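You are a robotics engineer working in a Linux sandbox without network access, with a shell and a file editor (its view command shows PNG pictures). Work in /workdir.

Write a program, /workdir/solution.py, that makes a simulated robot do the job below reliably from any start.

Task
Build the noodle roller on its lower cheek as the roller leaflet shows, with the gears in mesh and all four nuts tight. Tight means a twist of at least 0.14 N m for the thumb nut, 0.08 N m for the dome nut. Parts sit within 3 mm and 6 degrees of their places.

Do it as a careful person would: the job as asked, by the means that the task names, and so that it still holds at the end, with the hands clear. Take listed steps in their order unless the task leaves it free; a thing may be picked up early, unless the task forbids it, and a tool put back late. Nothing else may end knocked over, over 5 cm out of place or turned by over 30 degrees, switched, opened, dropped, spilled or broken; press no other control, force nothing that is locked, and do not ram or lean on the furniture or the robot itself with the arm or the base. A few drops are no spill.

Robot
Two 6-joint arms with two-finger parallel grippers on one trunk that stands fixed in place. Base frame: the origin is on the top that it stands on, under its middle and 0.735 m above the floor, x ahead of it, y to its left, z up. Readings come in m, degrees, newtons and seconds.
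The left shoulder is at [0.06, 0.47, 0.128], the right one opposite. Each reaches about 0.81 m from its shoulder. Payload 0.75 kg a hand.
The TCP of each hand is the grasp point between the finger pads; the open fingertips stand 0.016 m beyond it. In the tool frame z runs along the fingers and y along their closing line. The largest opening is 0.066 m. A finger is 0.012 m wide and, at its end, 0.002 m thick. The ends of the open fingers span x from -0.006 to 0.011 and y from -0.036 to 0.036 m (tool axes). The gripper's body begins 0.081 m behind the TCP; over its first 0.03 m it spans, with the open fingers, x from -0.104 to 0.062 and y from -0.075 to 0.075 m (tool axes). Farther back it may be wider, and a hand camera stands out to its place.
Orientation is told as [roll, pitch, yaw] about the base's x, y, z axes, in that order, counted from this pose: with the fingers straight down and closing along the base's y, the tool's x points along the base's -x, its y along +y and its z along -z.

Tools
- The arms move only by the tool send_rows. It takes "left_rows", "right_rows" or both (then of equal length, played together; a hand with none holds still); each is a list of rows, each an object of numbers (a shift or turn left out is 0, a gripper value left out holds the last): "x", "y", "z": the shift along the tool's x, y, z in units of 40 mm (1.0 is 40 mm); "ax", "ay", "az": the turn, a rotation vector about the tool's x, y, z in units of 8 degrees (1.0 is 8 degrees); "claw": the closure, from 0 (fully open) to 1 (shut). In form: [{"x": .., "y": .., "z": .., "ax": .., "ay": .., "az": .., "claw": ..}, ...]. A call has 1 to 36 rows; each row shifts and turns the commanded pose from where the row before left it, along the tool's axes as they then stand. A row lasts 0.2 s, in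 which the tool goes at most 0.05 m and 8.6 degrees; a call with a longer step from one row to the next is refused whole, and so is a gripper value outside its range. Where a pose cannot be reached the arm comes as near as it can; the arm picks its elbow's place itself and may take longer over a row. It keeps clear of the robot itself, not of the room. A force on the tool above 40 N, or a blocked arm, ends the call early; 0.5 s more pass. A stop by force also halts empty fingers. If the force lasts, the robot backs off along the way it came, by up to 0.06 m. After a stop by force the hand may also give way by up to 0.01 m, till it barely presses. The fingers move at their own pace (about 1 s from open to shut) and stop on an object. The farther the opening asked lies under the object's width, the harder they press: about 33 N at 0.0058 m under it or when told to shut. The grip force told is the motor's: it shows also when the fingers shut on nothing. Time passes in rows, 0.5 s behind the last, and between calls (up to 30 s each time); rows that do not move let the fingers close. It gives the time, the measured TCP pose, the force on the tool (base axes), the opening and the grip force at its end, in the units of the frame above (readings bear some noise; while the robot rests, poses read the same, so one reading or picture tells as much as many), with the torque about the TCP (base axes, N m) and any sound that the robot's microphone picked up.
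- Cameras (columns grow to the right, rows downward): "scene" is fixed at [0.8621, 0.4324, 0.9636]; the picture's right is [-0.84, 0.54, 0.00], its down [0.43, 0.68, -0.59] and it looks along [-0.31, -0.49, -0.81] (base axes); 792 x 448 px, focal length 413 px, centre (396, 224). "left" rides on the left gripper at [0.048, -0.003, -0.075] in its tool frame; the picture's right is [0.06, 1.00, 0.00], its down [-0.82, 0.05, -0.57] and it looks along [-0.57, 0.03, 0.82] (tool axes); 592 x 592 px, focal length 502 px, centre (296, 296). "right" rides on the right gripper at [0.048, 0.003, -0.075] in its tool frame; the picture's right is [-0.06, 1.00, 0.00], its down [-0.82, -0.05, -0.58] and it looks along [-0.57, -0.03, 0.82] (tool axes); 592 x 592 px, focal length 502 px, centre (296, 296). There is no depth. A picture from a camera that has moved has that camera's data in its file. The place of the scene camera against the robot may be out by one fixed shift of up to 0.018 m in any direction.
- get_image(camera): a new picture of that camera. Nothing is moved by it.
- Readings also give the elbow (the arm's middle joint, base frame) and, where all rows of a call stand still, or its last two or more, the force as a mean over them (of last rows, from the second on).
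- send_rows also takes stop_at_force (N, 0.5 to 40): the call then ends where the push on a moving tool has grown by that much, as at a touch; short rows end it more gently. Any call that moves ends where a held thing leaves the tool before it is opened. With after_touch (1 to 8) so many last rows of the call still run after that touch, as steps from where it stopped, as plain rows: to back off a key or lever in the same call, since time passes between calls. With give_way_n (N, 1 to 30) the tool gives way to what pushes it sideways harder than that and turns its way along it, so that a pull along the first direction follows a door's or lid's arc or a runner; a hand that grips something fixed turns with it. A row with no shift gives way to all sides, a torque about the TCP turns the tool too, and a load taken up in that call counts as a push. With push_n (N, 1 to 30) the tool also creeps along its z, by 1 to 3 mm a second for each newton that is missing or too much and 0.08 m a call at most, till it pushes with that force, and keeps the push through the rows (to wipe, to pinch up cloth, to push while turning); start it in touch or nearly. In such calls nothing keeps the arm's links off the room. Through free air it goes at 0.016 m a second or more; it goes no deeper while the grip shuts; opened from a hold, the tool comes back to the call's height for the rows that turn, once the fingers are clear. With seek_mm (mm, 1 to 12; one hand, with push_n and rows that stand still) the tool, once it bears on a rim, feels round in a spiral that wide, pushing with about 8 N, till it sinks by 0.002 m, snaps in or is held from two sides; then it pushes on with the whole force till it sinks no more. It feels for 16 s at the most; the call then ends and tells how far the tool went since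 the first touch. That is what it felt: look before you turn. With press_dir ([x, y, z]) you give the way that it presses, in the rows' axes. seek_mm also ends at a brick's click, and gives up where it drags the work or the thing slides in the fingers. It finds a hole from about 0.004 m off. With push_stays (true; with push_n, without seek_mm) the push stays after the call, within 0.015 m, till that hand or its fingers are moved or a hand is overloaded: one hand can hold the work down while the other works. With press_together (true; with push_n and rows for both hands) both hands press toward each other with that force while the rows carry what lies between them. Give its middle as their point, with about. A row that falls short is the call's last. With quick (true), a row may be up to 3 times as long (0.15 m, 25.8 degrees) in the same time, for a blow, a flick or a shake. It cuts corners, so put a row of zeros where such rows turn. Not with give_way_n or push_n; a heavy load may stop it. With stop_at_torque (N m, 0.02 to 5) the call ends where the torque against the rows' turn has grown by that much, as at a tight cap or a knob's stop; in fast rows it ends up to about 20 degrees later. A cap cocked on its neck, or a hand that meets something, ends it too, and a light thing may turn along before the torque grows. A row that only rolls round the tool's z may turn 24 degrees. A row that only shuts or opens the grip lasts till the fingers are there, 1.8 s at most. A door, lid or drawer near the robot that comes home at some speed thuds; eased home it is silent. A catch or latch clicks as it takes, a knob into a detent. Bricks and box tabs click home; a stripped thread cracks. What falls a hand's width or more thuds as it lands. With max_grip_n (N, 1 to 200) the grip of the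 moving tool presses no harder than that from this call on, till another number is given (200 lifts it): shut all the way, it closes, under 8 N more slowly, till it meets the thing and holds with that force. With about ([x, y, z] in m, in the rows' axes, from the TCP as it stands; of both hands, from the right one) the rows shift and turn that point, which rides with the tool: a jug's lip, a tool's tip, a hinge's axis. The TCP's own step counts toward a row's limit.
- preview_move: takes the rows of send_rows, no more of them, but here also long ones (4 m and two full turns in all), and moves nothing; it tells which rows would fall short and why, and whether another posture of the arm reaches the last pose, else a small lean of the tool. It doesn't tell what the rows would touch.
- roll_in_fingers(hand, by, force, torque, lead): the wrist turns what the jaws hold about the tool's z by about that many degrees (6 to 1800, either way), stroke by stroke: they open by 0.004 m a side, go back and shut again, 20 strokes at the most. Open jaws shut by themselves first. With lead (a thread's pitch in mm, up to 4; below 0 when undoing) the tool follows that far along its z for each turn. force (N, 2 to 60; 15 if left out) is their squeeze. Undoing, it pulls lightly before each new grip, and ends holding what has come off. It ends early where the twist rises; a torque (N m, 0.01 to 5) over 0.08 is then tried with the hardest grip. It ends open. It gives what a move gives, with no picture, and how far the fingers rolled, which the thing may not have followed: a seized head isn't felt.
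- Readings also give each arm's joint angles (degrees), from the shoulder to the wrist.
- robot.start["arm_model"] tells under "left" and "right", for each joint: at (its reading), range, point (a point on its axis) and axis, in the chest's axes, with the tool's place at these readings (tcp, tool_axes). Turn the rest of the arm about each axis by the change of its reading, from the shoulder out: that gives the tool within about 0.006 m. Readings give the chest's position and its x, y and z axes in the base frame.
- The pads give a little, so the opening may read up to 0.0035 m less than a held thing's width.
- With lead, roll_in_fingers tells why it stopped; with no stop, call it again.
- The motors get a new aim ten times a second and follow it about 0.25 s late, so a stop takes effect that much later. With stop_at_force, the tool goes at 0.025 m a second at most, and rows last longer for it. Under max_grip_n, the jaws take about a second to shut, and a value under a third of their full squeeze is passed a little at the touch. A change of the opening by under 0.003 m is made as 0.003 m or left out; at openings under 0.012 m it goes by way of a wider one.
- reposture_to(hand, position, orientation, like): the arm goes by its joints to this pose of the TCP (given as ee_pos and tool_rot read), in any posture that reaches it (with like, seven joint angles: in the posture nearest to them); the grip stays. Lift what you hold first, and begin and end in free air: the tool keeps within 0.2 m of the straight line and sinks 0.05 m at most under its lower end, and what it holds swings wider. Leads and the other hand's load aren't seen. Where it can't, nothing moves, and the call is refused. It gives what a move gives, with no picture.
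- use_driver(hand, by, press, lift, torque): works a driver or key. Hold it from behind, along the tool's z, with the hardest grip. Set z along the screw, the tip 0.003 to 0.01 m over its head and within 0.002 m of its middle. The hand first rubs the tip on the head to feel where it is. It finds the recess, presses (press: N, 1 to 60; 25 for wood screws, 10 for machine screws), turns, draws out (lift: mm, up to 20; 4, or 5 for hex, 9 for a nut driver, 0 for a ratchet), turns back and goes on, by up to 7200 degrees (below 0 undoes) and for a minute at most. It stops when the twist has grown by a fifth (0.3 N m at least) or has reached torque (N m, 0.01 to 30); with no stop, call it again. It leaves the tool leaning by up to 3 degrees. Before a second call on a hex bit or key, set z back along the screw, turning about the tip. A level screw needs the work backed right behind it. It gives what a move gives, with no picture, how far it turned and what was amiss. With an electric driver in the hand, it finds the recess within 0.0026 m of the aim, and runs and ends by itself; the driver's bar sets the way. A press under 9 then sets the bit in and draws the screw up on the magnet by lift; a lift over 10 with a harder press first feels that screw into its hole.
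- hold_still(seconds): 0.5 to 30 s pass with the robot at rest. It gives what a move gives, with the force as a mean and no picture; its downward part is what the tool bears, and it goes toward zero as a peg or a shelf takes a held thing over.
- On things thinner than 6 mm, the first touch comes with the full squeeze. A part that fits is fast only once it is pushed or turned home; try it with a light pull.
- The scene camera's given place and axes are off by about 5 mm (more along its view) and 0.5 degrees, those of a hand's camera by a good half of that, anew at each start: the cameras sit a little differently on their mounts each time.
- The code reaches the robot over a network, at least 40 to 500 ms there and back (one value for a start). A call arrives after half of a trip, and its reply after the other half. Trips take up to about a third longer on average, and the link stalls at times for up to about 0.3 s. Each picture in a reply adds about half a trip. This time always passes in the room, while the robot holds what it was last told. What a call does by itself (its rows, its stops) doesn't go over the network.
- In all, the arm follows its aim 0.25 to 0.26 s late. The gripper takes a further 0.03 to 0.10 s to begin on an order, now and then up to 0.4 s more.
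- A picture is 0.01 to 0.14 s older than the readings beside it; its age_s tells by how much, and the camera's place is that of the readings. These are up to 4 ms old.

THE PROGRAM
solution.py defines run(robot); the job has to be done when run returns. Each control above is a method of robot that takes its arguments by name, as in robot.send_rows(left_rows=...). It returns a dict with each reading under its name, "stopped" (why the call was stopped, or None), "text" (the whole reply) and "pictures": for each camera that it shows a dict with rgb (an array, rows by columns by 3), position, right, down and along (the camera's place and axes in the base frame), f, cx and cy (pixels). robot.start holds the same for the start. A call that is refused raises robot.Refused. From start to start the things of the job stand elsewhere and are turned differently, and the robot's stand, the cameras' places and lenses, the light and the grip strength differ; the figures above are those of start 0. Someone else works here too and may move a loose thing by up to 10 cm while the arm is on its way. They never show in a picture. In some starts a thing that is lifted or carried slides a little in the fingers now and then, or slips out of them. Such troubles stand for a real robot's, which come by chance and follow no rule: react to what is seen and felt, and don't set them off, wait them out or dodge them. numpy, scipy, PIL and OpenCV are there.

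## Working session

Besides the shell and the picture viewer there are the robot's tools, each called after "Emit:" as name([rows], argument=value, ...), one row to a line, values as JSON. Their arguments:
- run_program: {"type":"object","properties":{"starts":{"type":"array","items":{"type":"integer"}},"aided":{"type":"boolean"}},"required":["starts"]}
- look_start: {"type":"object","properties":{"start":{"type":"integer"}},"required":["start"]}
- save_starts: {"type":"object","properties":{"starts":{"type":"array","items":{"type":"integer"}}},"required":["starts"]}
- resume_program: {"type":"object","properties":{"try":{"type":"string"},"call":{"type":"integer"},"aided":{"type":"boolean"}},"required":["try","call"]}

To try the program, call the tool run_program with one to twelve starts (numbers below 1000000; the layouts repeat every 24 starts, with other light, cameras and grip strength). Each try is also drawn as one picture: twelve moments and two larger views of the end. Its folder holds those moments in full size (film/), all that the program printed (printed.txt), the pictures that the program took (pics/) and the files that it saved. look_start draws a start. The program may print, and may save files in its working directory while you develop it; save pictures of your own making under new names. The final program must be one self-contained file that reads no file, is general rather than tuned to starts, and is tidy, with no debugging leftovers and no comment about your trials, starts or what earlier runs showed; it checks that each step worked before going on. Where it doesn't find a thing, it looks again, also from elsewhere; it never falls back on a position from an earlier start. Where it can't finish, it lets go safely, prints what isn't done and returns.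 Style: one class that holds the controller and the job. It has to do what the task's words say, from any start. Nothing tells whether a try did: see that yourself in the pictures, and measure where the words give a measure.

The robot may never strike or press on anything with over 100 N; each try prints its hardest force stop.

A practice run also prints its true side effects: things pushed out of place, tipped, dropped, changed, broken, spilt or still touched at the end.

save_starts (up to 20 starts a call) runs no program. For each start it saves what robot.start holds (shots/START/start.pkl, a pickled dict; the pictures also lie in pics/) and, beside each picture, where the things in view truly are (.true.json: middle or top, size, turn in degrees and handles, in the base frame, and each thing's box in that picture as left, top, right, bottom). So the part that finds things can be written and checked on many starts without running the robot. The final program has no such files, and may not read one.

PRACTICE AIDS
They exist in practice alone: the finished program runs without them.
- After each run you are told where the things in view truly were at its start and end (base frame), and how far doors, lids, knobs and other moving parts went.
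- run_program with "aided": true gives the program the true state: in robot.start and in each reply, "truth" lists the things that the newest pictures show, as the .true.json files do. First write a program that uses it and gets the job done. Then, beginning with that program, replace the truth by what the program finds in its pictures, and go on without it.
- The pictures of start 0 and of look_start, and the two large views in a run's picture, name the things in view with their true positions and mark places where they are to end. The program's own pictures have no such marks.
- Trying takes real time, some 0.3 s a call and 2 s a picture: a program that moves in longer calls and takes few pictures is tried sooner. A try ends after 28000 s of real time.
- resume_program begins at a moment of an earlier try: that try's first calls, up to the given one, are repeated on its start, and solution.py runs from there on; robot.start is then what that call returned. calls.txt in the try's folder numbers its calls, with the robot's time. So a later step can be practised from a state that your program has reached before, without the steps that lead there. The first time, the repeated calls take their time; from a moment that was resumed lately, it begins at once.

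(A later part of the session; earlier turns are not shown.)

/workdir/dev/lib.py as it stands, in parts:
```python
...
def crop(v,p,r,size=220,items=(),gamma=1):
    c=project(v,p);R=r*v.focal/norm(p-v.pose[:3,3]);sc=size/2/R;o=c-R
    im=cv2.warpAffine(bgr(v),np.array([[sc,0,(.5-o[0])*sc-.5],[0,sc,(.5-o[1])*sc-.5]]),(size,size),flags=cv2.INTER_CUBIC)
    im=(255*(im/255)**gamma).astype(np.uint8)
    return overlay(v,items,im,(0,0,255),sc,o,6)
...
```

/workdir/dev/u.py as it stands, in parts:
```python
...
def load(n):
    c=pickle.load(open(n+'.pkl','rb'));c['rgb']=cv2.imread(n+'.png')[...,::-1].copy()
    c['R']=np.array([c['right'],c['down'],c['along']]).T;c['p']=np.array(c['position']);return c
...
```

View /workdir/tmp/b.jpg

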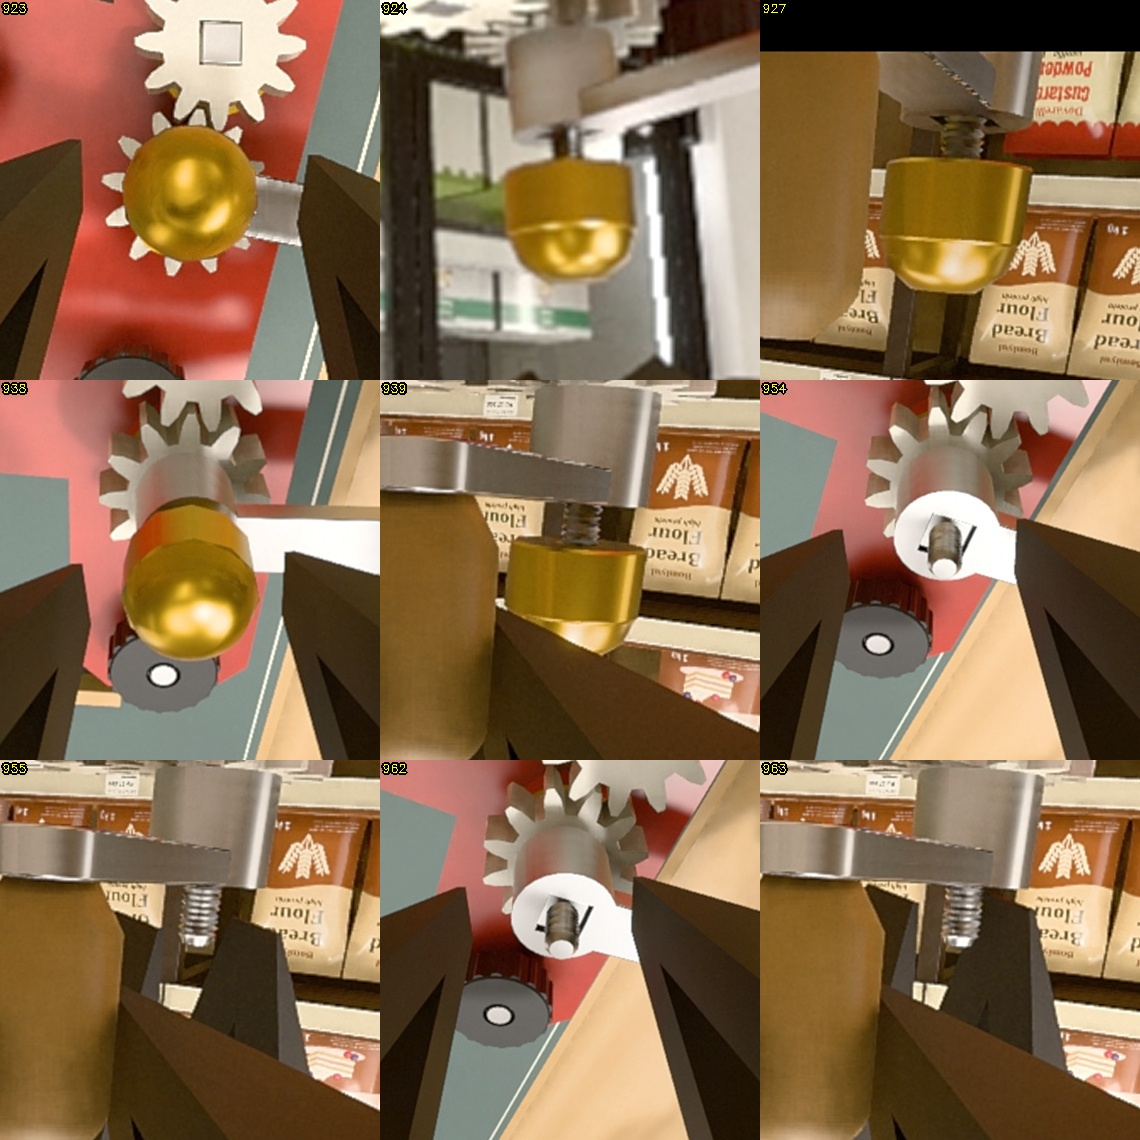

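View /workdir/tmp/a.jpg

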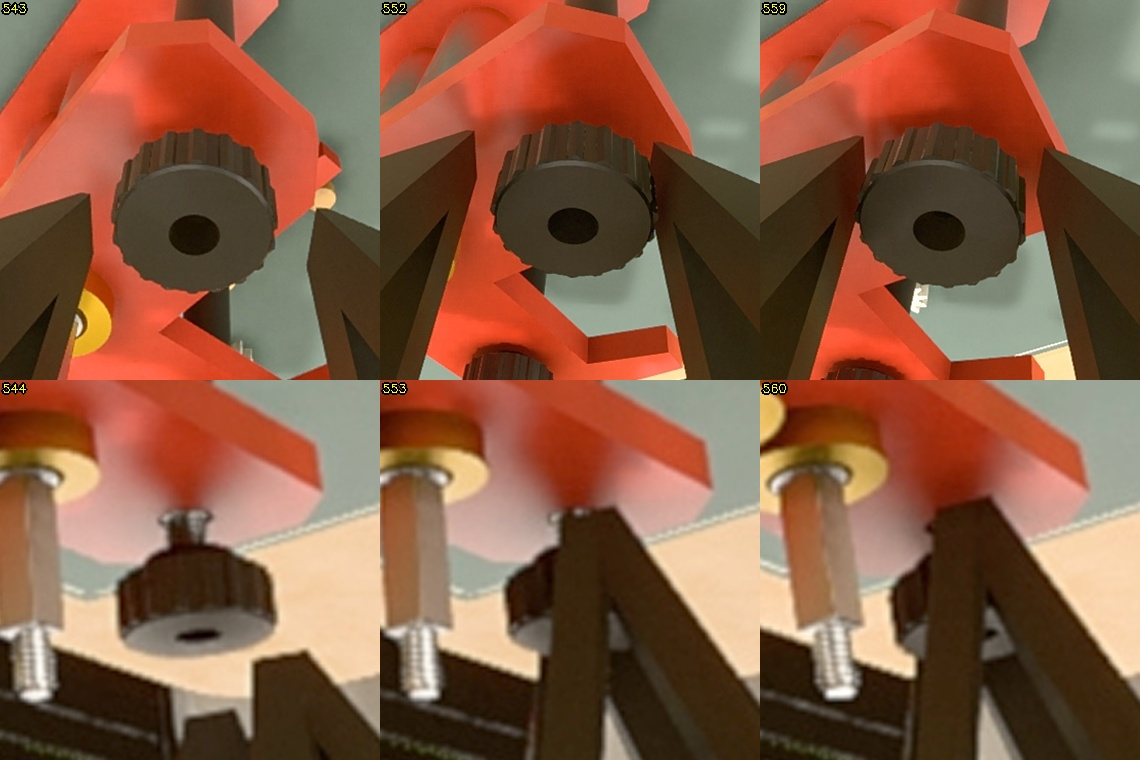

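```bash
cd /workdir && cat > tmp/st.py <<'E'
import re,glob,numpy as np,pickle
R=[]
for f in sorted(glob.glob('runs/02[346]_*/log.txt')):
    kind=None;n=0
    for l in open(f):
        m=re.match(r'\[(\d+) (\d+)s\] (.*)',l)
        if not m: continue
        c,t=int(m[1]),m[3]
        nums=lambda s:[float(x) for x in re.findall(r'-?\d+\.?\d*(?:e-?\d+)?',s)]
        if t.startswith('seated'): kind='dome' if 'dome' in t else 'thumb';n=0
        if t.startswith('screw '): lean=nums(t)[0]
        if t.startswith('height'): h=nums(t)[2]
        if t.startswith('stroke'):
            v=nums(t);bite,q3,rise=v[2],v[4],v[5] if len(v)>5 else 0;k=0;L=v[1]-v[0]
        if t.strip().startswith('roll'):
            v=nums(t);target=max(h-3,0) if h>3.5 else 0
            R.append(dict(run=f[5:-8],c=c,kind=kind,n=n,k=k,h=h,bite=bite,q3=q3,rise=rise,T=v[0],w=v[1],s=np.array(v[3:6]),gap=target+(15 if kind=='thumb' else 11.4)-bite+v[5],lean=lean,L=L));n+=1;k+=1
pickle.dump(R,open('tmp/rolls.pk','wb'))
print(len(R))
for kind in('thumb','dome'):
    print(kind)
    S=[r for r in R if r['kind']==kind and r['h']>3.5 and r['k']<6 and r['w']>(24 if kind=='thumb' else 19.8)]
    for a,b in ((-9,1),(1,2),(2,3),(3,4),(4,5),(5,6),(6,7),(7,8),(8,10),(10,20)):
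        x=np.array([np.hypot(*r['s'][:2]) for r in S if a<=r['gap']<b])
        if len(x): print(a,b,len(x),x.mean().round(2),(x>3).mean().round(2),x.max().round(1))
    for n in range(4):
        x=np.array([r['s'] for r in R if r['kind']==kind and r['n']==n and r['h']>3.5]);print('n',n,len(x),x.mean(0).round(2),x.std(0).round(2),np.sort(x[:,2])[[0,1,2,-3,-2,-1]],np.sort(np.hypot(x[:,0],x[:,1]))[-5:].round(1))
print([ (r['run'],r['c'],r['kind'],r['n'],r['k'],r['h'],round(r['gap'],1),r['T'],r['lean'],r['s'].tolist()) for r in R if np.hypot(*r['s'][:2])>4 and r['h']>3.5][:30])
E
python3 tmp/st.py | sed 's/), (/\n/g' | head -80
```

```text
4528
thumb
-9 1 8 1.74 0.0 2.7
1 2 32 1.78 0.09 8.4
2 3 65 2.1 0.14 10.5
3 4 123 1.64 0.06 8.8
4 5 180 1.6 0.04 9.3
5 6 203 1.58 0.03 3.5
6 7 209 1.49 0.02 3.3
7 8 176 1.59 0.06 4.2
8 10 292 1.54 0.03 4.1
10 20 150 1.49 0.04 5.1
n 0 99 [-0.15 -1.39 -1.85] [2.53 1.58 1.95] [-5.15 -5.04 -4.92  1.86  2.38  3.88] [ 8.4  8.8  8.9  9.9 10.5]
n 1 99 [-0.06 -0.97 -1.15] [1.65 1.32 2.16] [-5.99 -4.98 -4.85  3.21  4.19  6.3 ] [4.2 5.1 6.6 7.2 9.3]
n 2 99 [-0.1  -0.89 -0.27] [1.29 0.88 2.17] [-3.85 -3.54 -3.5   4.54  4.64  4.98] [3.1 3.3 3.3 3.3 3.8]
n 3 99 [-0.09 -0.82 -0.23] [1.29 0.93 2.31] [-5.43 -4.38 -4.15  4.34  4.7   4.77] [3.  3.1 3.2 3.2 3.5]
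dome
-9 1 45 1.14 0.02 3.1
1 2 44 1.27 0.0 2.7
2 3 42 1.24 0.0 2.4
3 4 35 1.33 0.06 4.9
4 5 40 1.04 0.02 4.5
5 6 34 1.43 0.06 5.9
6 7 30 1.37 0.0 2.7
7 8 15 1.44 0.07 4.3
8 10 18 1.14 0.0 1.8
10 20 6 0.64 0.0 1.1
n 0 30 [-0.18 -0.37 -2.68] [1.18 0.87 1.95] [-4.52 -4.41 -4.38 -0.09  2.99  4.27] [2.  2.1 2.3 2.5 3.8]
n 1 30 [ 0.   -0.17 -1.82] [1.08 1.04 1.99] [-4.57 -4.33 -4.1   1.62  2.01  3.8 ] [1.9 1.9 2.2 3.1 4.3]
n 2 29 [-0.17  0.09 -0.46] [1.11 1.25 2.22] [-4.33 -4.13 -3.41  2.92  3.1   3.47] [1.9 1.9 2.  2.  5.9]
n 3 29 [-0.14 -0.22 -0.29] [1.08 0.85 2.22] [-4.22 -3.63 -3.03  2.69  2.73  4.81] [1.9 2.1 2.4 2.4 2.7]
[('023_start27', 528, 'thumb', 0, 0, 8.0, 2.5, 267.0, 10.0, [-8.81, -4.61, -4.54]
'023_start40', 665, 'thumb', 12, 0, 3.69, 8.5, 140.0, 10.0, [3.09, -2.64, 2.79]
'023_start41', 491, 'thumb', 0, 0, 7.89, 3.7, 36.0, 10.0, [-3.43, -6.61, -3.23]
'023_start41', 675, 'thumb', 0, 0, 7.7, 1.8, 393.0, 10.0, [7.05, -4.52, -4.92]
'023_start42', 472, 'thumb', 0, 0, 7.83, 4.7, 589.0, 10.0, [5.81, -5.35, -2.16]
'024_start45', 605, 'thumb', 0, 0, 8.16, 2.9, 362.0, 10.0, [-5.99, -4.53, -4.25]
'024_start47', 958, 'dome', 15, 0, 4.08, 3.4, 178.0, 25.0, [-3.35, -3.6, -2.1]
'024_start48', 657, 'thumb', 0, 0, 7.79, 7.2, 65.0, 21.0, [-3.04, -2.86, -2.57]
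'024_start48', 662, 'thumb', 1, 0, 11.49, 13.2, 133.0, 21.0, [-3.56, -3.68, 2.69]
'024_start48', 1178, 'dome', 1, 1, 5.49, 7.4, 131.0, 27.0, [-1.91, 3.88, 2.01]
'024_start48', 1192, 'dome', 2, 0, 5.04, 5.4, 194.0, 27.0, [-2.53, 5.3, 0.46]
'024_start54', 994, 'dome', 5, 5, 5.89, 4.1, 117.0, 18.0, [0.77, 4.43, -0.15]
'024_start56', 713, 'thumb', 1, 0, 7.84, 1.9, 171.0, 9.0, [-1.02, -4.11, -4.98]
'024_start58', 436, 'thumb', 1, 1, 7.67, 4.3, 571.0, 10.0, [6.61, -6.58, -2.42]
'024_start61', 406, 'thumb', 0, 0, 7.9, 3.9, 489.0, 10.0, [7.71, -4.33, -3.01]
'026_start84', 641, 'thumb', 0, 0, 8.22, 2.8, 278.0, 10.0, [-9.06, -5.4, -4.44]
'026_start84', 754, 'thumb', 0, 0, 7.92, 3.1, 144.0, 10.0, [4.07, -2.4, -3.83]
'026_start86', 685, 'thumb', 0, 0, 7.81, 2.4, 127.0, 10.0, [-4.72, -4.61, -4.39]
'026_start87', 627, 'thumb', 0, 0, 7.85, 2.6, 103.0, 10.0, [-6.46, -6.1, -4.25]
'026_start89', 555, 'thumb', 0, 0, 7.78, 4.3, 108.0, 10.0, [-3.68, -3.33, -2.49]
'026_start89', 750, 'thumb', 1, 0, 6.9, 2.5, 223.0, 10.0, [4.23, -5.78, -3.39]
'026_start90', 550, 'thumb', 0, 0, 8.05, 3.6, 62.0, 10.0, [-3.22, -4.01, -3.46]
'026_start90', 557, 'thumb', 1, 0, 8.64, 4.6, 264.0, 10.0, [-6.46, -1.38, -3.02])]
```

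```bash
cd /workdir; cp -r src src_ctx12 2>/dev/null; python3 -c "
from PIL import Image
im=Image.open('runs/026_start90/film.png');print(im.size)
w,h=im.size;im.crop((0,int(h*.55),w,h)).convert('RGB').save('tmp/a.jpg',quality=90)"; ls runs/026_start90/film; cat runs/026_start90/printed.txt | head
```

```text
(1280, 1000)
00_0s.png
01_46s.png
02_99s.png
03_191s.png
04_321s.png
05_494s.png
06_798s.png
07_994s.png
08_1226s.png
09_1519s.png
10_1870s.png
11_2267s.png
```

View /workdir/tmp/a.jpg

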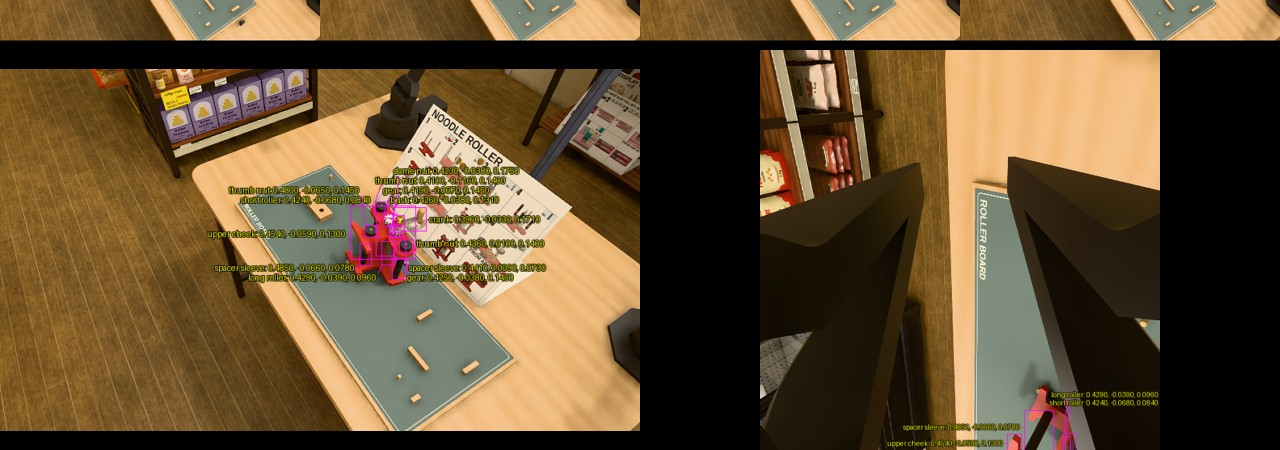

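```bash
cd /workdir && cat > tmp/st2.py <<'E'
import pickle,numpy as np,itertools
R=pickle.load(open('tmp/rolls.pk','rb'))
# group into series
series=[]
for r in R:
    if r['k']==0: series.append([])
    series[-1].append(r)
for kind,p in(('thumb',1.25),('dome',1.0)):
    out=[]
    for a,b in zip(series,series[1:]):
        if a[0]['kind']==kind and a[0]['n']==0 and b[0]['n']>0 and a[0]['h']>3.5:
            pred=sum(r['L'] for r in a)/360*p
            out.append((len(a),round(a[0]['h'],1),round(b[0]['h']-a[0]['h']+pred,1),int(a[0]['lean']),int(a[0]['q3']),round(a[0]['s'][2],1),int(a[0]['T'])))
    print(kind,'(strokes,h,lost,lean,q3,z0,T0)');print(' '.join(str(o).replace(' ','') for o in sorted(out)))
    x=np.array([b[0]['h']-a[0]['h']+sum(r['L'] for r in a)/360*p for a,b in zip(series,series[1:]) if a[0]['kind']==kind and a[0]['n']>3 and b[0]['n']>0 and a[0]['h']>3.5]);print('later',len(x),x.mean().round(2),x.std().round(2))
E
python3 tmp/st2.py | cut -c1-3500; sed -n 1,151p src/f_planning.py
```

```text
thumb (strokes,h,lost,lean,q3,z0,T0)
(1,7.4,-0.2,10,37,np.float64(-2.5),156) (1,7.7,-0.1,10,37,np.float64(-4.9),393) (1,7.8,-0.1,0,74,np.float64(1.4),132) (1,7.8,0.0,10,40,np.float64(0.5),128) (1,7.8,0.1,10,37,np.float64(-4.4),127) (1,7.8,0.2,0,55,np.float64(-1.1),137) (1,7.8,0.2,10,50,np.float64(-0.3),126) (1,7.8,0.3,10,38,np.float64(-4.2),103) (1,7.8,0.6,10,36,np.float64(-2.2),589) (1,7.8,0.8,10,35,np.float64(-2.5),108) (1,7.8,0.8,14,32,np.float64(3.9),103) (1,7.8,4.0,21,32,np.float64(-2.6),65) (1,7.9,-0.5,10,50,np.float64(-3.8),144) (1,7.9,-0.1,10,39,np.float64(-3.0),489) (1,7.9,0.1,1,53,np.float64(-2.5),97) (1,7.9,0.1,10,47,np.float64(1.9),125) (1,7.9,0.2,10,55,np.float64(-1.3),71) (1,7.9,0.3,9,54,np.float64(-2.4),101) (1,7.9,0.3,10,35,np.float64(-3.2),36) (1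,7.9,0.3,10,48,np.float64(-4.4),124) (1,8.0,-0.0,6,54,np.float64(-1.5),118) (1,8.0,0.2,10,39,np.float64(-4.5),267) (1,8.1,0.9,10,35,np.float64(-3.5),62) (1,8.2,0.1,10,43,np.float64(-4.2),362) (1,8.2,0.3,10,35,np.float64(-4.4),278) (2,7.5,-0.1,0,60,np.float64(-3.6),131) (2,7.5,-0.1,10,45,np.float64(-0.7),150) (2,7.6,-0.0,10,37,np.float64(-4.9),121) (2,7.6,0.1,0,55,np.float64(-3.7),64) (2,7.6,0.2,35,34,np.float64(-3.0),268) (2,7.7,0.2,10,55,np.float64(-2.7),69) (2,7.7,0.3,0,61,np.float64(-5.2),122) (2,7.7,0.4,34,35,np.float64(-4.4),221) (2,7.8,-0.1,0,63,np.float64(-5.0),119) (2,7.8,0.1,0,53,np.float64(-4.4),119) (2,7.8,0.1,20,31,np.float64(-4.3),101) (2,7.8,0.3,20,34,np.float64(-2.9),130) (2,7.9,-0.0,0,62,np.float64(-3.3),109) (2,7.9,0.3,18,32,np.float64(-4.1),136) (2,8.0,-0.2,17,30,np.float64(-3.5),95) (2,8.0,-0.0,0,57,np.float64(-3.6),144) (2,8.0,0.2,18,31,np.float64(-4.7),140) (3,7.8,0.3,10,37,np.float64(-1.9),134) (3,7.9,0.1,25,34,np.float64(-0.7),135) (3,7.9,0.3,0,60,np.float64(-0.7),105) (3,8.1,0.1,0,55,np.float64(-0.7),101) (4,7.5,0.3,13,35,np.float64(-0.8),111) (4,7.7,-0.2,10,46,np.float64(0.2),151) (4,7.8,0.1,15,33,np.float64(-2.3),127) (4,7.8,0.8,11,32,np.float64(-2.1),123) (4,7.9,-0.2,34,37,np.float64(-3.6),178) (4,8.1,0.3,10,53,np.float64(-1.7),107) (5,7.8,0.5,36,36,np.float64(0.2),52) (6,7.8,0.2,20,35,np.float64(-3.6),125) (6,8.1,-0.0,7,55,np.float64(-1.8),85) (6,8.1,0.4,15,33,np.float64(1.0),175) (7,8.0,0.1,0,62,np.float64(-2.8),139) (8,7.7,0.1,10,38,np.float64(1.1),141) (8,8.2,0.4,10,35,np.float64(-2.0),89) (9,7.9,0.3,35,36,np.float64(-1.0),178) (9,8.1,0.1,7,54,np.float64(-2.0),141) (9,8.1,0.2,10,44,np.float64(1.9),121) (10,7.6,-0.2,11,32,np.float64(-3.2),89) (10,7.6,0.3,10,55,np.float64(-1.4),96) (10,7.7,0.1,10,35,np.float64(-3.4),110) (10,7.7,0.3,0,65,np.float64(-1.7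),151) (10,7.7,0.3,9,55,np.float64(-2.3),145) (10,7.7,0.3,10,51,np.float64(0.2),147) (10,7.8,-0.0,22,35,np.float64(-1.6),175) (10,7.8,0.1,0,70,np.float64(1.0),102) (10,7.8,0.2,7,56,np.float64(1.8),98) (10,7.8,0.2,10,49,np.float64(2.4),151) (10,7.8,0.3,10,36,np.float64(-1.1),145) (10,7.8,0.3,20,30,np.float64(-3.7),111) (10,7.8,0.5,14,30,np.float64(-3.3),157) (10,7.8,0.6,10,51,np.float64(-1.2),122) (10,7.9,-0.3,7,56,np.float64(0.5),106) (10,7.9,0.1,10,37,np.float64(-3.5),136) (10,7.9,0.2,0,62,np.float64(-1.5),111) (10,7.9,0.2,10,48,np.float64(-1.6),80) (10,7.9,0.3,0,55,np.float64(1.8),148) (10,8.0,-0.0,3,55,np.float64(-0.7),91) (10,8.0,0.1,10,41,np.float64(-0.2),159) (10,8.0,0.1,16,33,np.float64(-0.6),148) (10,8.0,0.3,0,55,np.float64(-0.1),109) (10,8.0,0.3,6,55,np.float64(-0.0),159) (10,8.0,0.4,10,53,np.float64(-0.6),132) (10,8.0,0.5,0,58,np.float64(-0.3),108) (10,8.0,0.5,4,55,np.float64(1.2),136) (10,8.0,1.1,10,34,np.float64(-0.4),102) (10
later 173 0.08 0.46
dome (strokes,h,lost,lean,q3,z0,T0)
(1,5.9,-0.6,23,30,np.float64(-2.1),145) (2,5.2,0.6,7,54,np.float64(-3.1),105) (2,5.5,0.0,27,40,np.float64(-3.7),221) (2,5.5,0.2,5,56,np.float64(-4.4),113) (2,5.6,0.3,10,36,np.float64(-3.2),106) (2,5.6,0.8,13,36,np.float64(-3.0),88) (2,5.7,0.0,10,36,np.float64(-4.2),86) (2,5.7,0.3,10,37,np.float64(-3.4),87) (2,5.8,-16.8,10,38,np.float64(3.0),70) (2,5.8,-0.2,20,34,np.float64(-4.2),201) (2,5.9,-0.2,10,39,np.float64(4.3),100) (2,6.0,-0.4,10,34,np.float64(-4.5),62) (2,6.0,0.6,10,44,np.float64(-3.8),85) (2,6.1,-0.1,10,48,np.float64(-4.4),58) (2,6.1,1.1,10,38,np.float64(-2.7),122) (2,6.2,-0.1,4,54,np.float64(-3.4),105) (3,5.7,0.1,10,36,np.float64(-2.8),151) (3,6.0,-0.3,24,32,np.float64(-1.8),194) (6,5.7,-0.0,16,40,np.float64(-2.2),105) (6,5.9,0.5,18,37,np.float64(-3.6),104) (6,6.0,0.4,17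,33,np.float64(-3.3),151) (7,5.6,0.4,16,36,np.float64(-1.6),193) (7,6.2,-0.5,44,36,np.float64(-3.5),203) (12,5.8,0.1,10,48,np.float64(-2.0),99) (12,5.8,0.5,10,44,np.float64(-3.4),165) (12,6.3,0.2,10,36,np.float64(-4.3),136) (12,6.6,-0.1,10,36,np.float64(-2.2),74) (15,6.4,1.1,25,31,np.float64(-3.3),189) (16,5.3,0.3,37,34,np.float64(-0.1),190) (16,5.7,0.4,30,32,np.float64(-3.6),199)
later 22 0.05 0.66

    # ------------------------------------------------------------ choosing grips

    def misgiving(self, tools):
        """What it costs to try attitudes of the hand again that have led to mishaps in this step."""
        return sum(4.0 * ((tools[..., :3, :3] * failed[:3, :3]).sum((-1, -2)) > 2.85) for failed in self.failures[1:])

    def stance(self, arm, tools, opening, solids, rise):
        """Joint angles for tool poses that the hand has to leave straight upward, and what speaks against each."""
        joints, raised = self.solve(arm, tools), self.solve(arm, shift(z=rise) @ tools)
        margin = np.minimum(self.margin(arm, joints), self.margin(arm, raised))
        slope, upward = np.abs(tools[:, 2, 1]), tools[:, 2, 2]
        lowest = (tools[:, 2, :3] @ HAND_CORNERS.T).min(1) + tools[:, 2, 3]
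        cost = 25 / (np.abs(margin) + 3) + 12 * slope + 4 * (1 + upward) + self.misgiving(tools)
        cost[(margin < 0) | (slope > 0.5) | (upward > 0.1) | (lowest < 2 * MM)] = np.inf
        return Record(arm=arm, joints=joints, raised=raised, cost=cost, opening=opening, solids=solids, crowding={})

    def crowding(self, stance, index):
        """What the things around add to the cost of one of a stance's poses, and of the way up from it."""
        if index not in stance.crowding:
            cost = 0.0
            for joints, wanted in zip(np.linspace(stance.joints[index], stance.raised[index], 3), (0.5, 1, 1.5)):
                hand = stance.arm, joints, stance.solids, stance.opening
                room = self.room(*hand, caution=3.5)
                tight = room < 0 and (room < -0.015 or self.room(*hand, caution=wanted) < 0)
                if tight and (room < -0.015 or self.room(*hand, caution=wanted / 2) < 0):
                    cost = np.inf
                    break
                cost = max(cost, TIGHT_COST * tight - 0.5 * room / MM)
            stance.crowding[index] = cost
        return stance.crowding[index]

    def easiest(self, stance, bound=np.inf):
        """The cost and the number of a stance's best pose; the number is None if no cost is under the bound."""
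        best = None
        for index in np.argsort(stance.cost):
            if stance.cost[index] >= bound:
                break
            if stance.cost[index] + self.crowding(stance, index) < bound:
                bound, best = stance.cost[index] + stance.crowding[index], index
        return bound, best

    def grips(self, arm, part, site, pose, rise):
        """The stance for a site's grips, with the part in a pose."""
        key = arm.hand, id(site), pose.tobytes()
        if key not in self.stances:
            solids = self.solids(part) + solids_at(pose, part.shape.solids)
            self.stances[key] = self.stance(arm, pose @ site.tools, site.width + JAW_PLAY, solids, rise)
        return self.stances[key]

    def transfer(self, part, start, goal=None, bound=np.inf):
        """The best way to bring a part to a pose, or else to its seat, in one grip; None if none is under the bound."""
        end, rise = (self.seat_pose(part), part.seat.depth + HOVER) if goal is None else (goal, LIFT)
        keyed = goal is None or part.shape.period == 360
        turns, plan = np.arange(0, 360, keyed * part.shape.period or 10), None
        for site, arm in product(GRIP_SITES[part.kind], self.arms.values()):
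            if site is JOURNAL and max(tilt_of(start), tilt_of(end)) > 25:
                continue
            take = self.grips(arm, part, site, start, LIFT)
            costs = take.cost + site.cost + site.blindness * (goal is None)
            first = np.flatnonzero(costs < bound)
            if not len(first):
                continue
            put = self.grips(arm, part, site, end, rise)
            first, turn = grid(first, turns)
            last = (first + turn * len(AZIMUTHS) // 360) % len(AZIMUTHS)
            costs = costs[first] + put.cost[last] + abs(take.joints[first] - put.joints[last])[:, 5] / 80
            for k in np.argsort(costs):
                if costs[k] >= bound:
                    break
                known = costs[k] + put.crowding.get(last[k], 0)
                if known < bound and known + self.crowding(take, first[k]) < bound:
                    cost = costs[k] + take.crowding[first[k]] + self.crowding(put, last[k])
                    if cost < bound:
                        bound, plan = cost, Record(cost=cost, part=part, arm=arm, site=site, tool=site.tools[first[k]],
                                                   turn=spin("z", turn[k]), goal=goal)
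        return plan

    def free_spots(self, part):
        """Roomy places on the board, the best first; by turns they are handy for one arm, the other, and both."""
        x, y = grid(np.arange(-0.03, 0.215, 0.01), np.arange(-0.33, 0.335, 0.01))
        spots, cramped, chosen = np.c_[x, y, np.full_like(x, BOARD_TOP)], 0, []
        things = [solid for solid in self.solids(part) if solid is not self.fixtures[0]]
        for height, wanted, weight in ((0.005, part.shape.radius + 0.03, 10), (0.11, 0.095, 2)):
            room = np.min([distances(spots + (0, 0, height), solid) for solid in things], axis=0)
            cramped += weight * np.maximum(wanted - room, 0)
        far = [abs(norm((spots - placed(arm.base, arm.shoulder))[:, :2]) - 0.45) for arm in self.arms.values()]
        for strain in (*far, np.maximum(*far)) * 5:
            chosen.append(spots[(cramped + strain).argmin()])
            cramped += norm(spots - chosen[-1]) < 0.045
        return chosen

    def resting_places(self, part):
        """Poses in which the part can be set down, each with the upright pose at the same place and its cost."""
        own = [shift(*np.array(place) * MM) for kind, place in KIT_PLACES if kind == part.kind and kind != "sleeve"]
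        places = [Record(pose=pose, upright=None, cost=REGRIP_COST) for pose in own]
        for rank, spot in enumerate(self.free_spots(part)):
            poses = [resting(part.shape, attitude, spot) for attitude in RESTS[part.kind]]
            for pose in poses:
                if tilt_of(pose) < 45:
                    places.append(Record(pose=pose, upright=None, cost=REGRIP_COST + 7 * (rank > 2)))
                elif rank <= 2:
                    places.append(Record(pose=pose, upright=(own + poses)[0], cost=2 * REGRIP_COST))
        return sorted(places, key=lambda place: place.cost)

    def choose(self, seat):
        """The next move toward filling a seat: straight there, or to where the part can be gripped better; or None."""
        self.stances, best = {}, Record(cost=HOPELESS, part=None)
        parts = [part for part in self.parts if part.kind == seat.kind and part.home is None]
        for part in parts:
            part.seat, part.turn = seat, np.eye(4)
            part.mate = min(self.fitted(seat.mate), key=lambda mate: norm((mate.home - seat.pose)[:3, 3]))
            best = self.transfer(part, part.pose, None, best.cost) or best
        for part in parts:
            for place in self.resting_places(part) if best.cost > REGRIP_COST + 5 else []:
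                first = self.transfer(part, part.pose, place.pose, best.cost - place.cost - 2)
                sequels = [(None, 0)] + (place.upright is not None) * [(place.upright, 2 * REGRIP_COST)]
                for end, more in sequels if first else []:
                    so_far = first.cost + place.cost + more
                    second = self.transfer(part, place.pose, end, best.cost - so_far)
                    if second:
                        best, first.cost = first, so_far + second.cost
                        break
        return best if best.part else None

    def later_cost(self, part, pose):
        """What it will cost to take a part from this pose once the assembly has grown up to its step."""
        step = max(k for k, seat in enumerate(SEATS) if seat.kind == part.kind)
        grown = [solid for seat in SEATS[:step] for solid in solids_at(seat.pose, SHAPES[seat.kind].solids)]
        cost = HOPELESS
        for site, arm in product(GRIP_SITES[part.kind], self.arms.values()):
            stance = self.stance(arm, pose @ site.tools, site.width + JAW_PLAY, self.solids(part) + grown, LIFT)
            stance.cost += site.cost
            cost, _ = self.easiest(stance, cost)
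            if cost < REGRIP_COST:
                break
        return cost

    def rescue(self):
        """A move that takes a part from where the growing assembly would bar the way to it; or None."""
        self.stances = {}
        for part in self.parts:
            cost = self.later_cost(part, part.pose) if part.home is None and part.kind != "upper cheek" else 0
            for place in self.resting_places(part) if cost > TIGHT_COST else []:
                plan = self.transfer(part, part.pose, place.pose, cost - place.cost)
                if plan and self.later_cost(part, place.pose) < REGRIP_COST:
                    return plan
        return None

    # ------------------------------------------------------------ choosing how to turn nuts
```

```bash
cd /workdir && cat src/e_finding.py; sed -n 150,221p src/b_shapes.py
```

```text
    # ------------------------------------------------------------ finding parts

    def missing(self):
        return Counter(seat.kind for seat in SEATS) - Counter(part.kind for part in self.parts)

    def forget(self, part):
        self.parts = [other for other in self.parts if other is not part]

    def detect(self, views):
        """Adds the missing kinds of parts that the views show."""
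        for view in views:
            colour = mat_colour(view, self.solids())
            view.mat = view.arm.mat = view.arm.mat if colour is None else colour
        peaks = tint_peaks(views, self.solids())
        for material, kinds in MATERIALS.items():
            for _, place in sorted(peaks[material][:9], key=lambda peak: distances(peak[1], self.leaflet) < 0.025):
                wanted = [kind for kind in kinds if kind in self.missing()]
                if wanted and clearance(place[None], 0, self.solids()[1:]) > 5 * MM:
                    inland = (np.abs(place - BOARD.pose[:3, 3]) < BOARD.half - 0.02)[:2].all()
                    self.adopt(*self.recognise(wanted, views, place, 7 * MM, np.linspace(BOARD_TOP, 0, 1 if inland else 6)))

    def recognise(self, kinds, views, place, doubt, grounds):
        """The share seen, the kind and the pose of what fits best near a place; the usual attitudes are tried first."""
        best, solids = (0.0, None, None), self.solids()
        for stage, kind in product((0, 1), kinds):
            if best[0] < SURE_SHARE:
                shape, reach = SHAPES[kind], 0.35 * SHAPES[kind].radius + doubt
                if kind in ATTITUDES:
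                    fits = [search(shape, ATTITUDES[kind][stage], views, place, reach, solids, grounds)]
                else:
                    fits = [search_cheek(views, place + (0, 0, 0.03 * stage), self.parts[0].pose, solids)]
                if kind in TALL and stage == 0:
                    fits.append(search_standing(shape, views, place, reach, solids, grounds[0]))
                for pose, share in fits:
                    if share > best[0] and clearance(placed(pose, [shape.middle]), 0, solids) > MM:
                        best = share, kind, at_rest(shape, pose)
        LOG('detect', best[1], round(best[0], 2), place * 1e3)
        return best

    def adopt(self, share, kind, pose):
        if share > LIKELY_SHARE:
            self.add(kind, pose)

    def confirm(self, part, views):
        """Fits a loose part anew where it was last, and forgets it if it is not there."""
        seen, share = self.refit(part, part.pose, views, [5, 5, 5, 3, 3, 3])
        LOG('confirm', part.kind, DIFF(shift(*part.pose[:3, 3]), seen, part.pose), '%.2f' % share)
        part.pose = at_rest(part.shape, seen)
        if share < part.least_share + 0.08 or clearance(placed(seen, part.shape.points), 0, [BOARD]) < -4 * MM:
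            self.forget(part)

    def look_round(self, place, radius):
        """Pictures of a place from above and from both sides, by the nearer hand."""
        arm = min(self.arms.values(), key=lambda arm: norm(place - placed(arm.base, arm.shoulder)))
        self.park(self.other(arm))
        views = [self.look(arm, place, swing, slant, 0.24 + radius, lowest=0.07 + 1.8 * radius)
                 for swing, slant in ((0, 5), (55, 38), (-55, 38))]
        return [view for view in views if view]

    def refind(self, part):
        """Looks for a loose part at and round the place where it was last."""
        place = placed(part.pose, part.shape.middle) * (1, 1, 0)
        views = self.look_round(place + (0, 0, 0.025), part.shape.radius)
        self.confirm(part, views)
        if views and part.kind in self.missing():
            self.detect(views)
        best = 0.0, None, None
        for height in self.ledges(place):
            if part.kind in self.missing() and best[0] < SURE_SHARE:
                spot = place + (0, 0, height + 0.01)
                sights = views if height < 0.06 else self.look_round(spot, part.shape.radius)
                found = self.recognise([part.kind], sights, spot, 0.045 - 0.2 * part.shape.radius, np.array([height]))
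                best = found if found[0] > best[0] else best
        self.adopt(*best)

    def ledges(self, place):
        """The heights of the flat tops round a place."""
        tops = [(solid.pose[2, 3] + solid.half[2], solid) for solid in self.solids()
                if not solid.round and solid.half[:2].min() > 0.012 and tilt_of(solid.pose) < 6]
        return sorted({round(top, 3) for top, solid in tops if distances(place + (0, 0, top), solid) < 0.035})

    def search_bench(self, turn):
        """Looks over the whole bench again, from other places in each turn, and finds the loose parts anew."""
        views = []
        for arm in self.arms.values():
            self.park(self.other(arm))
            side = -SIDE[arm.hand]
            for x, y, swing, slant in SURVEY:
                target = np.array([x + 45 * np.cos(2 * turn), side * y + 45 * np.sin(2 * turn), 15]) * MM
                views.append(self.look(arm, target, (-1) ** turn * side * swing, slant + 6, 0.36, lowest=0.21))
        views = [view for view in views if view]
        for part in self.parts:
            if part.home is None:
                middle = placed(part.pose, part.shape.middle)
                self.confirm(part, varied([view for view in views if in_sight(view, middle[None])[0]], middle, 5))
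        self.detect(views)
              ("sleeve", (-35, -310, 12)), *[("rod", (*rod, 22)) for rod in RODS]]


# ---------------------------------------------------------------- grips and seats (mm)

AZIMUTHS, LEANS = grid(np.arange(0, 360, 10), np.arange(-180, 180, 3))


def grip_site(width, low, high, x=0, y=0, beyond=5, every=10, first=0, cost=0.0):
    """Tool poses in a part's frame that take an upright band of it, for each azimuth and lean.

    Their blindness tells how far the part's foot is out of the hand camera's sight.
    """
    sine, cosine = np.sin(np.radians(LEANS)), np.cos(np.radians(LEANS))
    height = (low + high) / 2 - np.clip(2 * cosine, -1, 1) * ((high - low) / 2 - 1.2 - 5 * np.abs(sine))
    tools = (shift(x * MM, y * MM) @ spin("z", AZIMUTHS) @ shift(beyond * sine * MM, 0, height * MM)
             @ leaning(0, LEANS) @ shift(*-FINGERTIP))
    foot = inverse(tools @ shift(0.048, 0, -0.075) @ spin("y", -35))[:, :3, 3]
    return Record(width=width * MM, tools=tools, centre=np.array([x, y, (low + high) / 2]) * MM,
                  blindness=0.2 * np.maximum(np.degrees(np.arccos(unit(foot)[:, 2])) - 22, 0),
                  cost=np.where((AZIMUTHS - first) % every, np.inf, cost))


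JOURNAL, BARREL = grip_site(12, 106, 123, beyond=7), grip_site(28, 60, 80, beyond=9, cost=20)
GRIP_SITES = {
    "bush": [grip_site(25, 9, 16), grip_site(25, 9, 16, beyond=3, cost=2), grip_site(25, 11, 16, cost=8)],
    "thumb nut": [grip_site(27, 3, 15), grip_site(27, 8, 15, beyond=3, cost=4)],
    "dome nut": [grip_site(21.5, 1, 11.4), grip_site(21.5, 5, 11.4, beyond=3, cost=4)],
    "gear": [grip_site(33.4, 1, 10, every=30), grip_site(33.4, 4, 10, beyond=3, every=30, cost=4)],
    "sleeve": [grip_site(16, 79, 99, beyond=11), grip_site(16, 76, 99, beyond=3.5, cost=3)],
    "short roller": [JOURNAL, BARREL],
    "long roller": [JOURNAL, BARREL],
    "crank": [grip_site(19, 2, 16, beyond=7), grip_site(16.2, 23, 42, x=55, beyond=9, cost=3),
              grip_site(19, 0, 11, beyond=3, cost=3), grip_site(16.2, 21, 42, x=55, beyond=3.5, cost=4)],
    "upper cheek": ([grip_site(42, -4, 10, x=x, every=180, cost=(x - 17) / 4) for x in (32, 37, 44, 52)]
                    + [grip_site(48, -4, 10, y=side * y, every=180, first=90, cost=cost)
                       for side in (-1, 1) for y, cost in ((30, 13), (34, 8.5), (41, 10), (50, 12.5))]
                    + [grip_site(42, 0, 10, x=34, every=180, cost=10)]
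                    + [grip_site(48, 0, 10, y=y, every=180, first=90, cost=14) for y in (-32, 32)]),
}


THREADS = {"thumb nut": Record(pitch=1.25 * MM, top=15 * MM, width=27 * MM, twist=0.14),
           "dome nut": Record(pitch=1.0 * MM, top=11.4 * MM, width=21.6 * MM, twist=0.08)}
BITES = np.array([13, 10, 8.5, 7, 5.5]) * MM
KNOB = GRIP_SITES["crank"][1]
FRAMEWORK = ("lower cheek", "rod", "sleeve", "upper cheek")
KEYED = ("gear", "crank")
TURNING = KEYED + ("short roller", "long roller")


def seat(kind, place, height, depth, mate, yaw=0):
    """Where a part ends in the assembly, how far above that it first meets its mate, and the mate's kind.

    Its spare is the height at which it may be let go.
    """
    return Record(kind=kind, pose=shift(*np.array([*place, height]) * MM) @ spin("z", yaw), depth=depth * MM, mate=mate,
                  spare=(depth - 3 if kind in THREADS else 1.5) * MM)


ROD_ENDS = 23 * MM
SEATS = [
    *[seat("bush", axle, 13, 9, "lower cheek") for axle in AXLES],
    seat("short roller", SHORT_AXLE, 16, 13, "bush", yaw=15), seat("long roller", LONG_AXLE, 16, 13, "bush"),
    *[seat("sleeve", rod, 22, 122, "rod") for rod in RODS],
    seat("upper cheek", (0, 0), 121, 54, "lower cheek"),
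    seat("bush", SHORT_AXLE, 122, 28, "short roller"), seat("bush", LONG_AXLE, 122, 53, "long roller"),
    *[seat("thumb nut", rod, 131, 13, "rod") for rod in RODS],
    seat("gear", SHORT_AXLE, 139, 11, "short roller", yaw=15), seat("gear", LONG_AXLE, 139, 36, "long roller"),
    seat("crank", LONG_AXLE, 149, 26, "long roller", yaw=180),
    seat("dome nut", LONG_AXLE, 165, 10, "long roller"),
]
```

```bash
cd /workdir && cat > tmp/st3.py <<'E'
import pickle,numpy as np
R=pickle.load(open('tmp/rolls.pk','rb'))
for name,lo,hi in(('lean<9',0,8),('9-11',9,11),('>11',12,50)):
  for first in (0,1,2):
    S=[r for r in R if r['kind']=='thumb' and r['h']>1.5 and lo<=r['lean']<=hi and (r['n']==0,r['n']==1,r['n']>1)[first] and r['w']>24]
    o=''
    for a,b in ((-9,2),(2,3),(3,4),(4,5),(5,6),(6,8),(8,20)):
        x=np.array([np.hypot(*r['s'][:2]) for r in S if a<=r['gap']<b])
        o+='  <%d: %d/%d'%(b,(x>4).sum(),len(x))
    print(name,'n',first,o)
print()
for r in R:
    if r['kind']=='thumb' and r['h']>1.5 and 9<=r['lean']<=11 and r['gap']<4.2: print(r['run'][4:],r['c'],r['n'],r['k'],r['bite'],round(r['gap'],1),int(r['T']),r['w'],r['s'].round(1))
E
python3 tmp/st3.py | head -90
```

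```text
lean<9 n 0   <2: 0/2  <3: 0/3  <4: 0/2  <5: 0/3  <6: 0/6  <8: 0/9  <20: 0/4
lean<9 n 1   <2: 0/2  <3: 0/2  <4: 0/5  <5: 0/6  <6: 0/2  <8: 0/5  <20: 0/7
lean<9 n 2   <2: 0/49  <3: 0/74  <4: 0/101  <5: 0/94  <6: 0/88  <8: 0/150  <20: 0/86
9-11 n 0   <2: 1/2  <3: 5/6  <4: 4/9  <5: 2/6  <6: 0/8  <8: 0/9  <20: 0/3
9-11 n 1   <2: 1/1  <3: 1/2  <4: 0/4  <5: 2/10  <6: 0/6  <8: 0/12  <20: 0/8
9-11 n 2   <2: 0/1  <3: 0/23  <4: 0/90  <5: 0/162  <6: 0/182  <8: 0/300  <20: 1/183
>11 n 0   <2: 0/0  <3: 0/0  <4: 0/3  <5: 0/2  <6: 0/5  <8: 1/8  <20: 0/9
>11 n 1   <2: 0/0  <3: 0/0  <4: 0/0  <5: 0/3  <6: 0/4  <8: 0/11  <20: 1/9
>11 n 2   <2: 0/0  <3: 0/0  <4: 0/11  <5: 0/28  <6: 0/81  <8: 0/269  <20: 0/728

start27 528 0 0 13.0 2.5 267 24.5 [-8.8 -4.6 -4.5]
start27 533 1 0 13.0 2.3 86 25.2 [-3.1 -2.1 -4.6]
start27 556 13 1 10.0 3.5 98 26.3 [-0.8 -0.7 -2.9]
start27 560 17 5 10.0 4.1 102 26.6 [-0.7  0.1 -2.2]
start31 637 8 8 13.0 4.0 120 26.3 [ 1.8 -1.8 -2.6]
start35 437 10 0 10.0 3.6 113 26.2 [-0.4 -0.9 -3.2]
start35 438 11 1 10.0 4.1 82 26.3 [-0.5 -0.8 -2.8]
start35 441 14 4 10.0 4.1 126 26.3 [-0.5 -0.9 -2.8]
start35 445 18 8 10.0 4.1 156 26.5 [-1.3 -1.3 -2.8]
start36 631 6 6 13.0 4.0 94 26.2 [-0.1 -0.4 -3.2]
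start36 632 7 7 13.0 3.9 126 26.2 [-0.2 -0.2 -3.2]
start36 653 15 0 10.0 2.8 114 26.5 [-0.  -1.1 -2.8]
start36 654 16 1 10.0 2.8 176 26.5 [-0.1 -0.8 -2.8]
start36 722 1 0 13.0 3.9 141 26.0 [ 2.5 -2.4 -2.7]
start36 729 4 2 13.0 4.2 98 26.0 [ 1.8 -1.6 -2.1]
start36 730 5 3 13.0 3.6 105 26.0 [ 0.5 -1.5 -2.6]
start36 731 6 4 13.0 3.5 102 26.0 [ 1.4 -1.6 -2.8]
start36 732 7 5 13.0 3.8 130 26.0 [ 0.7 -1.5 -2.5]
start36 733 8 6 13.0 3.2 100 26.0 [ 0.4 -1.6 -3.1]
start36 734 9 7 13.0 3.4 120 26.0 [ 0.5 -1.6 -2.8]
start36 753 17 1 8.5 3.5 118 26.7 [ 1.6 -2.2 -3. ]
start36 755 19 3 8.5 3.1 121 26.7 [ 1.5 -1.8 -3.4]
start36 756 20 4 8.5 3.8 117 26.7 [ 1.5 -1.9 -2.7]
start38 401 3 3 13.0 3.7 112 26.2 [ 0.   0.1 -3. ]
start38 420 17 7 10.0 4.0 160 26.6 [-0.5 -0.6 -3.2]
start38 421 18 8 10.0 4.1 160 26.6 [-0.5 -0.2 -3. ]
start38 644 5 5 13.0 4.0 116 26.2 [-0.8 -0.2 -3. ]
start38 648 9 9 13.0 4.1 141 26.2 [-0.9 -0.  -2.8]
start39 589 2 2 13.0 3.9 74 26.0 [-1.5  0.2 -2.8]
start39 594 7 7 13.0 2.2 169 26.2 [-1.5 -0.  -4.6]
start40 651 2 0 13.0 3.9 110 26.2 [ 2.3 -1.9 -1.9]
start40 652 3 1 13.0 2.8 88 26.0 [ 1.5 -1.8 -3. ]
start40 653 4 2 13.0 3.3 160 26.2 [ 0.4 -1.8 -2.4]
start40 654 5 3 13.0 3.1 140 26.2 [ 1.6 -1.8 -2.6]
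start40 656 7 5 13.0 3.1 138 26.2 [ 1.5 -1.9 -2.7]
start40 657 8 6 13.0 3.0 105 26.2 [ 1.2 -2.  -2.8]
start40 658 9 7 13.0 3.5 106 26.3 [ 1.5 -2.  -2.2]
start40 659 10 8 13.0 3.6 97 26.4 [ 1.6 -2.  -2.1]
start40 660 11 9 13.0 4.0 122 26.4 [ 1.8 -1.9 -1.7]
start41 491 0 0 13.0 3.7 36 25.1 [-3.4 -6.6 -3.2]
start41 507 8 3 13.0 3.8 82 26.5 [-2.1 -1.5 -1.8]
start41 508 9 4 13.0 3.8 98 26.5 [-1.8 -1.  -1.9]
start41 525 17 0 8.5 2.9 117 26.5 [-1.4 -1.4 -3.6]
start41 527 19 2 8.5 3.3 109 26.7 [-1.4 -1.5 -3.2]
start41 529 21 4 8.5 3.4 138 26.9 [-1.5 -0.6 -3.1]
start41 675 0 0 13.0 1.8 393 24.8 [ 7.  -4.5 -4.9]
start41 683 1 0 13.0 4.1 98 26.0 [-0.2 -1.3 -2.2]
start41 698 11 0 10.0 4.1 92 26.5 [ 1.2 -0.9 -2.2]
start41 699 12 1 10.0 4.0 125 26.5 [ 0.8 -1.1 -2.4]
start42 479 1 0 13.0 4.1 123 26.2 [-0.4  0.1 -2.9]
start42 481 3 2 13.0 2.7 155 25.9 [-0.8  0.1 -4.4]
start42 484 6 5 13.0 2.7 131 26.2 [-1.   0.1 -4.4]
start42 505 18 0 8.5 3.0 132 26.2 [ 0.6 -0.5 -3.5]
start42 558 0 0 13.0 3.3 110 26.2 [-1.2 -1.1 -3.4]
start42 562 4 4 13.0 3.9 114 26.2 [-1.3 -0.3 -2.8]
start42 580 18 8 10.0 2.2 178 26.6 [-0.9  0.6 -4.4]
start43 481 0 0 13.0 3.4 89 25.9 [-0.8 -0.8 -3.2]
start43 495 10 0 10.0 4.1 113 26.5 [-0.2 -0.7 -2. ]
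start43 497 12 2 10.0 3.7 113 26.3 [-0.5 -0.6 -2.4]
start43 580 0 0 13.0 2.5 124 25.0 [-2.8 -1.4 -4.4]
start43 598 5 0 13.0 3.7 173 25.9 [ 0.   0.  -1.8]
start43 600 7 2 13.0 3.5 126 25.9 [ 0.1  0.3 -2. ]
start43 601 8 3 13.0 3.2 139 26.1 [-0.1 -0.4 -2.3]
start43 605 12 7 13.0 4.0 110 26.5 [-0.2 -0.3 -1.5]
start43 606 13 8 13.0 3.7 101 26.3 [-0.1  0.4 -1.8]
start45 605 0 0 13.0 2.9 362 25.2 [-6.  -4.5 -4.2]
start45 626 11 0 10.0 3.9 155 26.4 [-0.9 -1.  -3. ]
start45 627 12 1 10.0 3.9 117 26.4 [-0.8 -1.2 -3. ]
start45 629 14 3 10.0 3.9 168 26.4 [-0.8 -2.  -3. ]
start45 630 15 4 10.0 4.1 136 26.4 [-0.8 -0.2 -2.8]
start45 631 16 5 10.0 3.4 193 26.4 [-0.6  0.  -3.5]
start47 513 10 0 10.0 2.7 146 26.1 [-0.8 -1.7 -4. ]
start47 514 11 1 10.0 3.4 158 26.3 [-0.8  0.  -3.4]
start48 824 1 1 13.0 3.9 135 26.1 [ 1.4 -1.7 -2.8]
start48 825 2 2 13.0 4.0 120 26.0 [ 0.8 -1.6 -2.7]
start48 827 4 4 13.0 4.0 81 26.0 [-0.2 -1.6 -2.8]
start48 828 5 5 13.0 4.0 129 26.2 [ 1.7 -2.1 -2.7]
start48 829 6 6 13.0 4.0 105 26.2 [ 1.6 -2.1 -2.7]
start48 830 7 7 13.0 4.0 118 26.2 [ 1.6 -2.1 -2.8]
start48 831 8 8 13.0 4.0 104 26.2 [ 1.9 -2.3 -2.7]Exception ignored on flushing sys.stdout:
BrokenPipeError: [Errno 32] Broken pipe
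```

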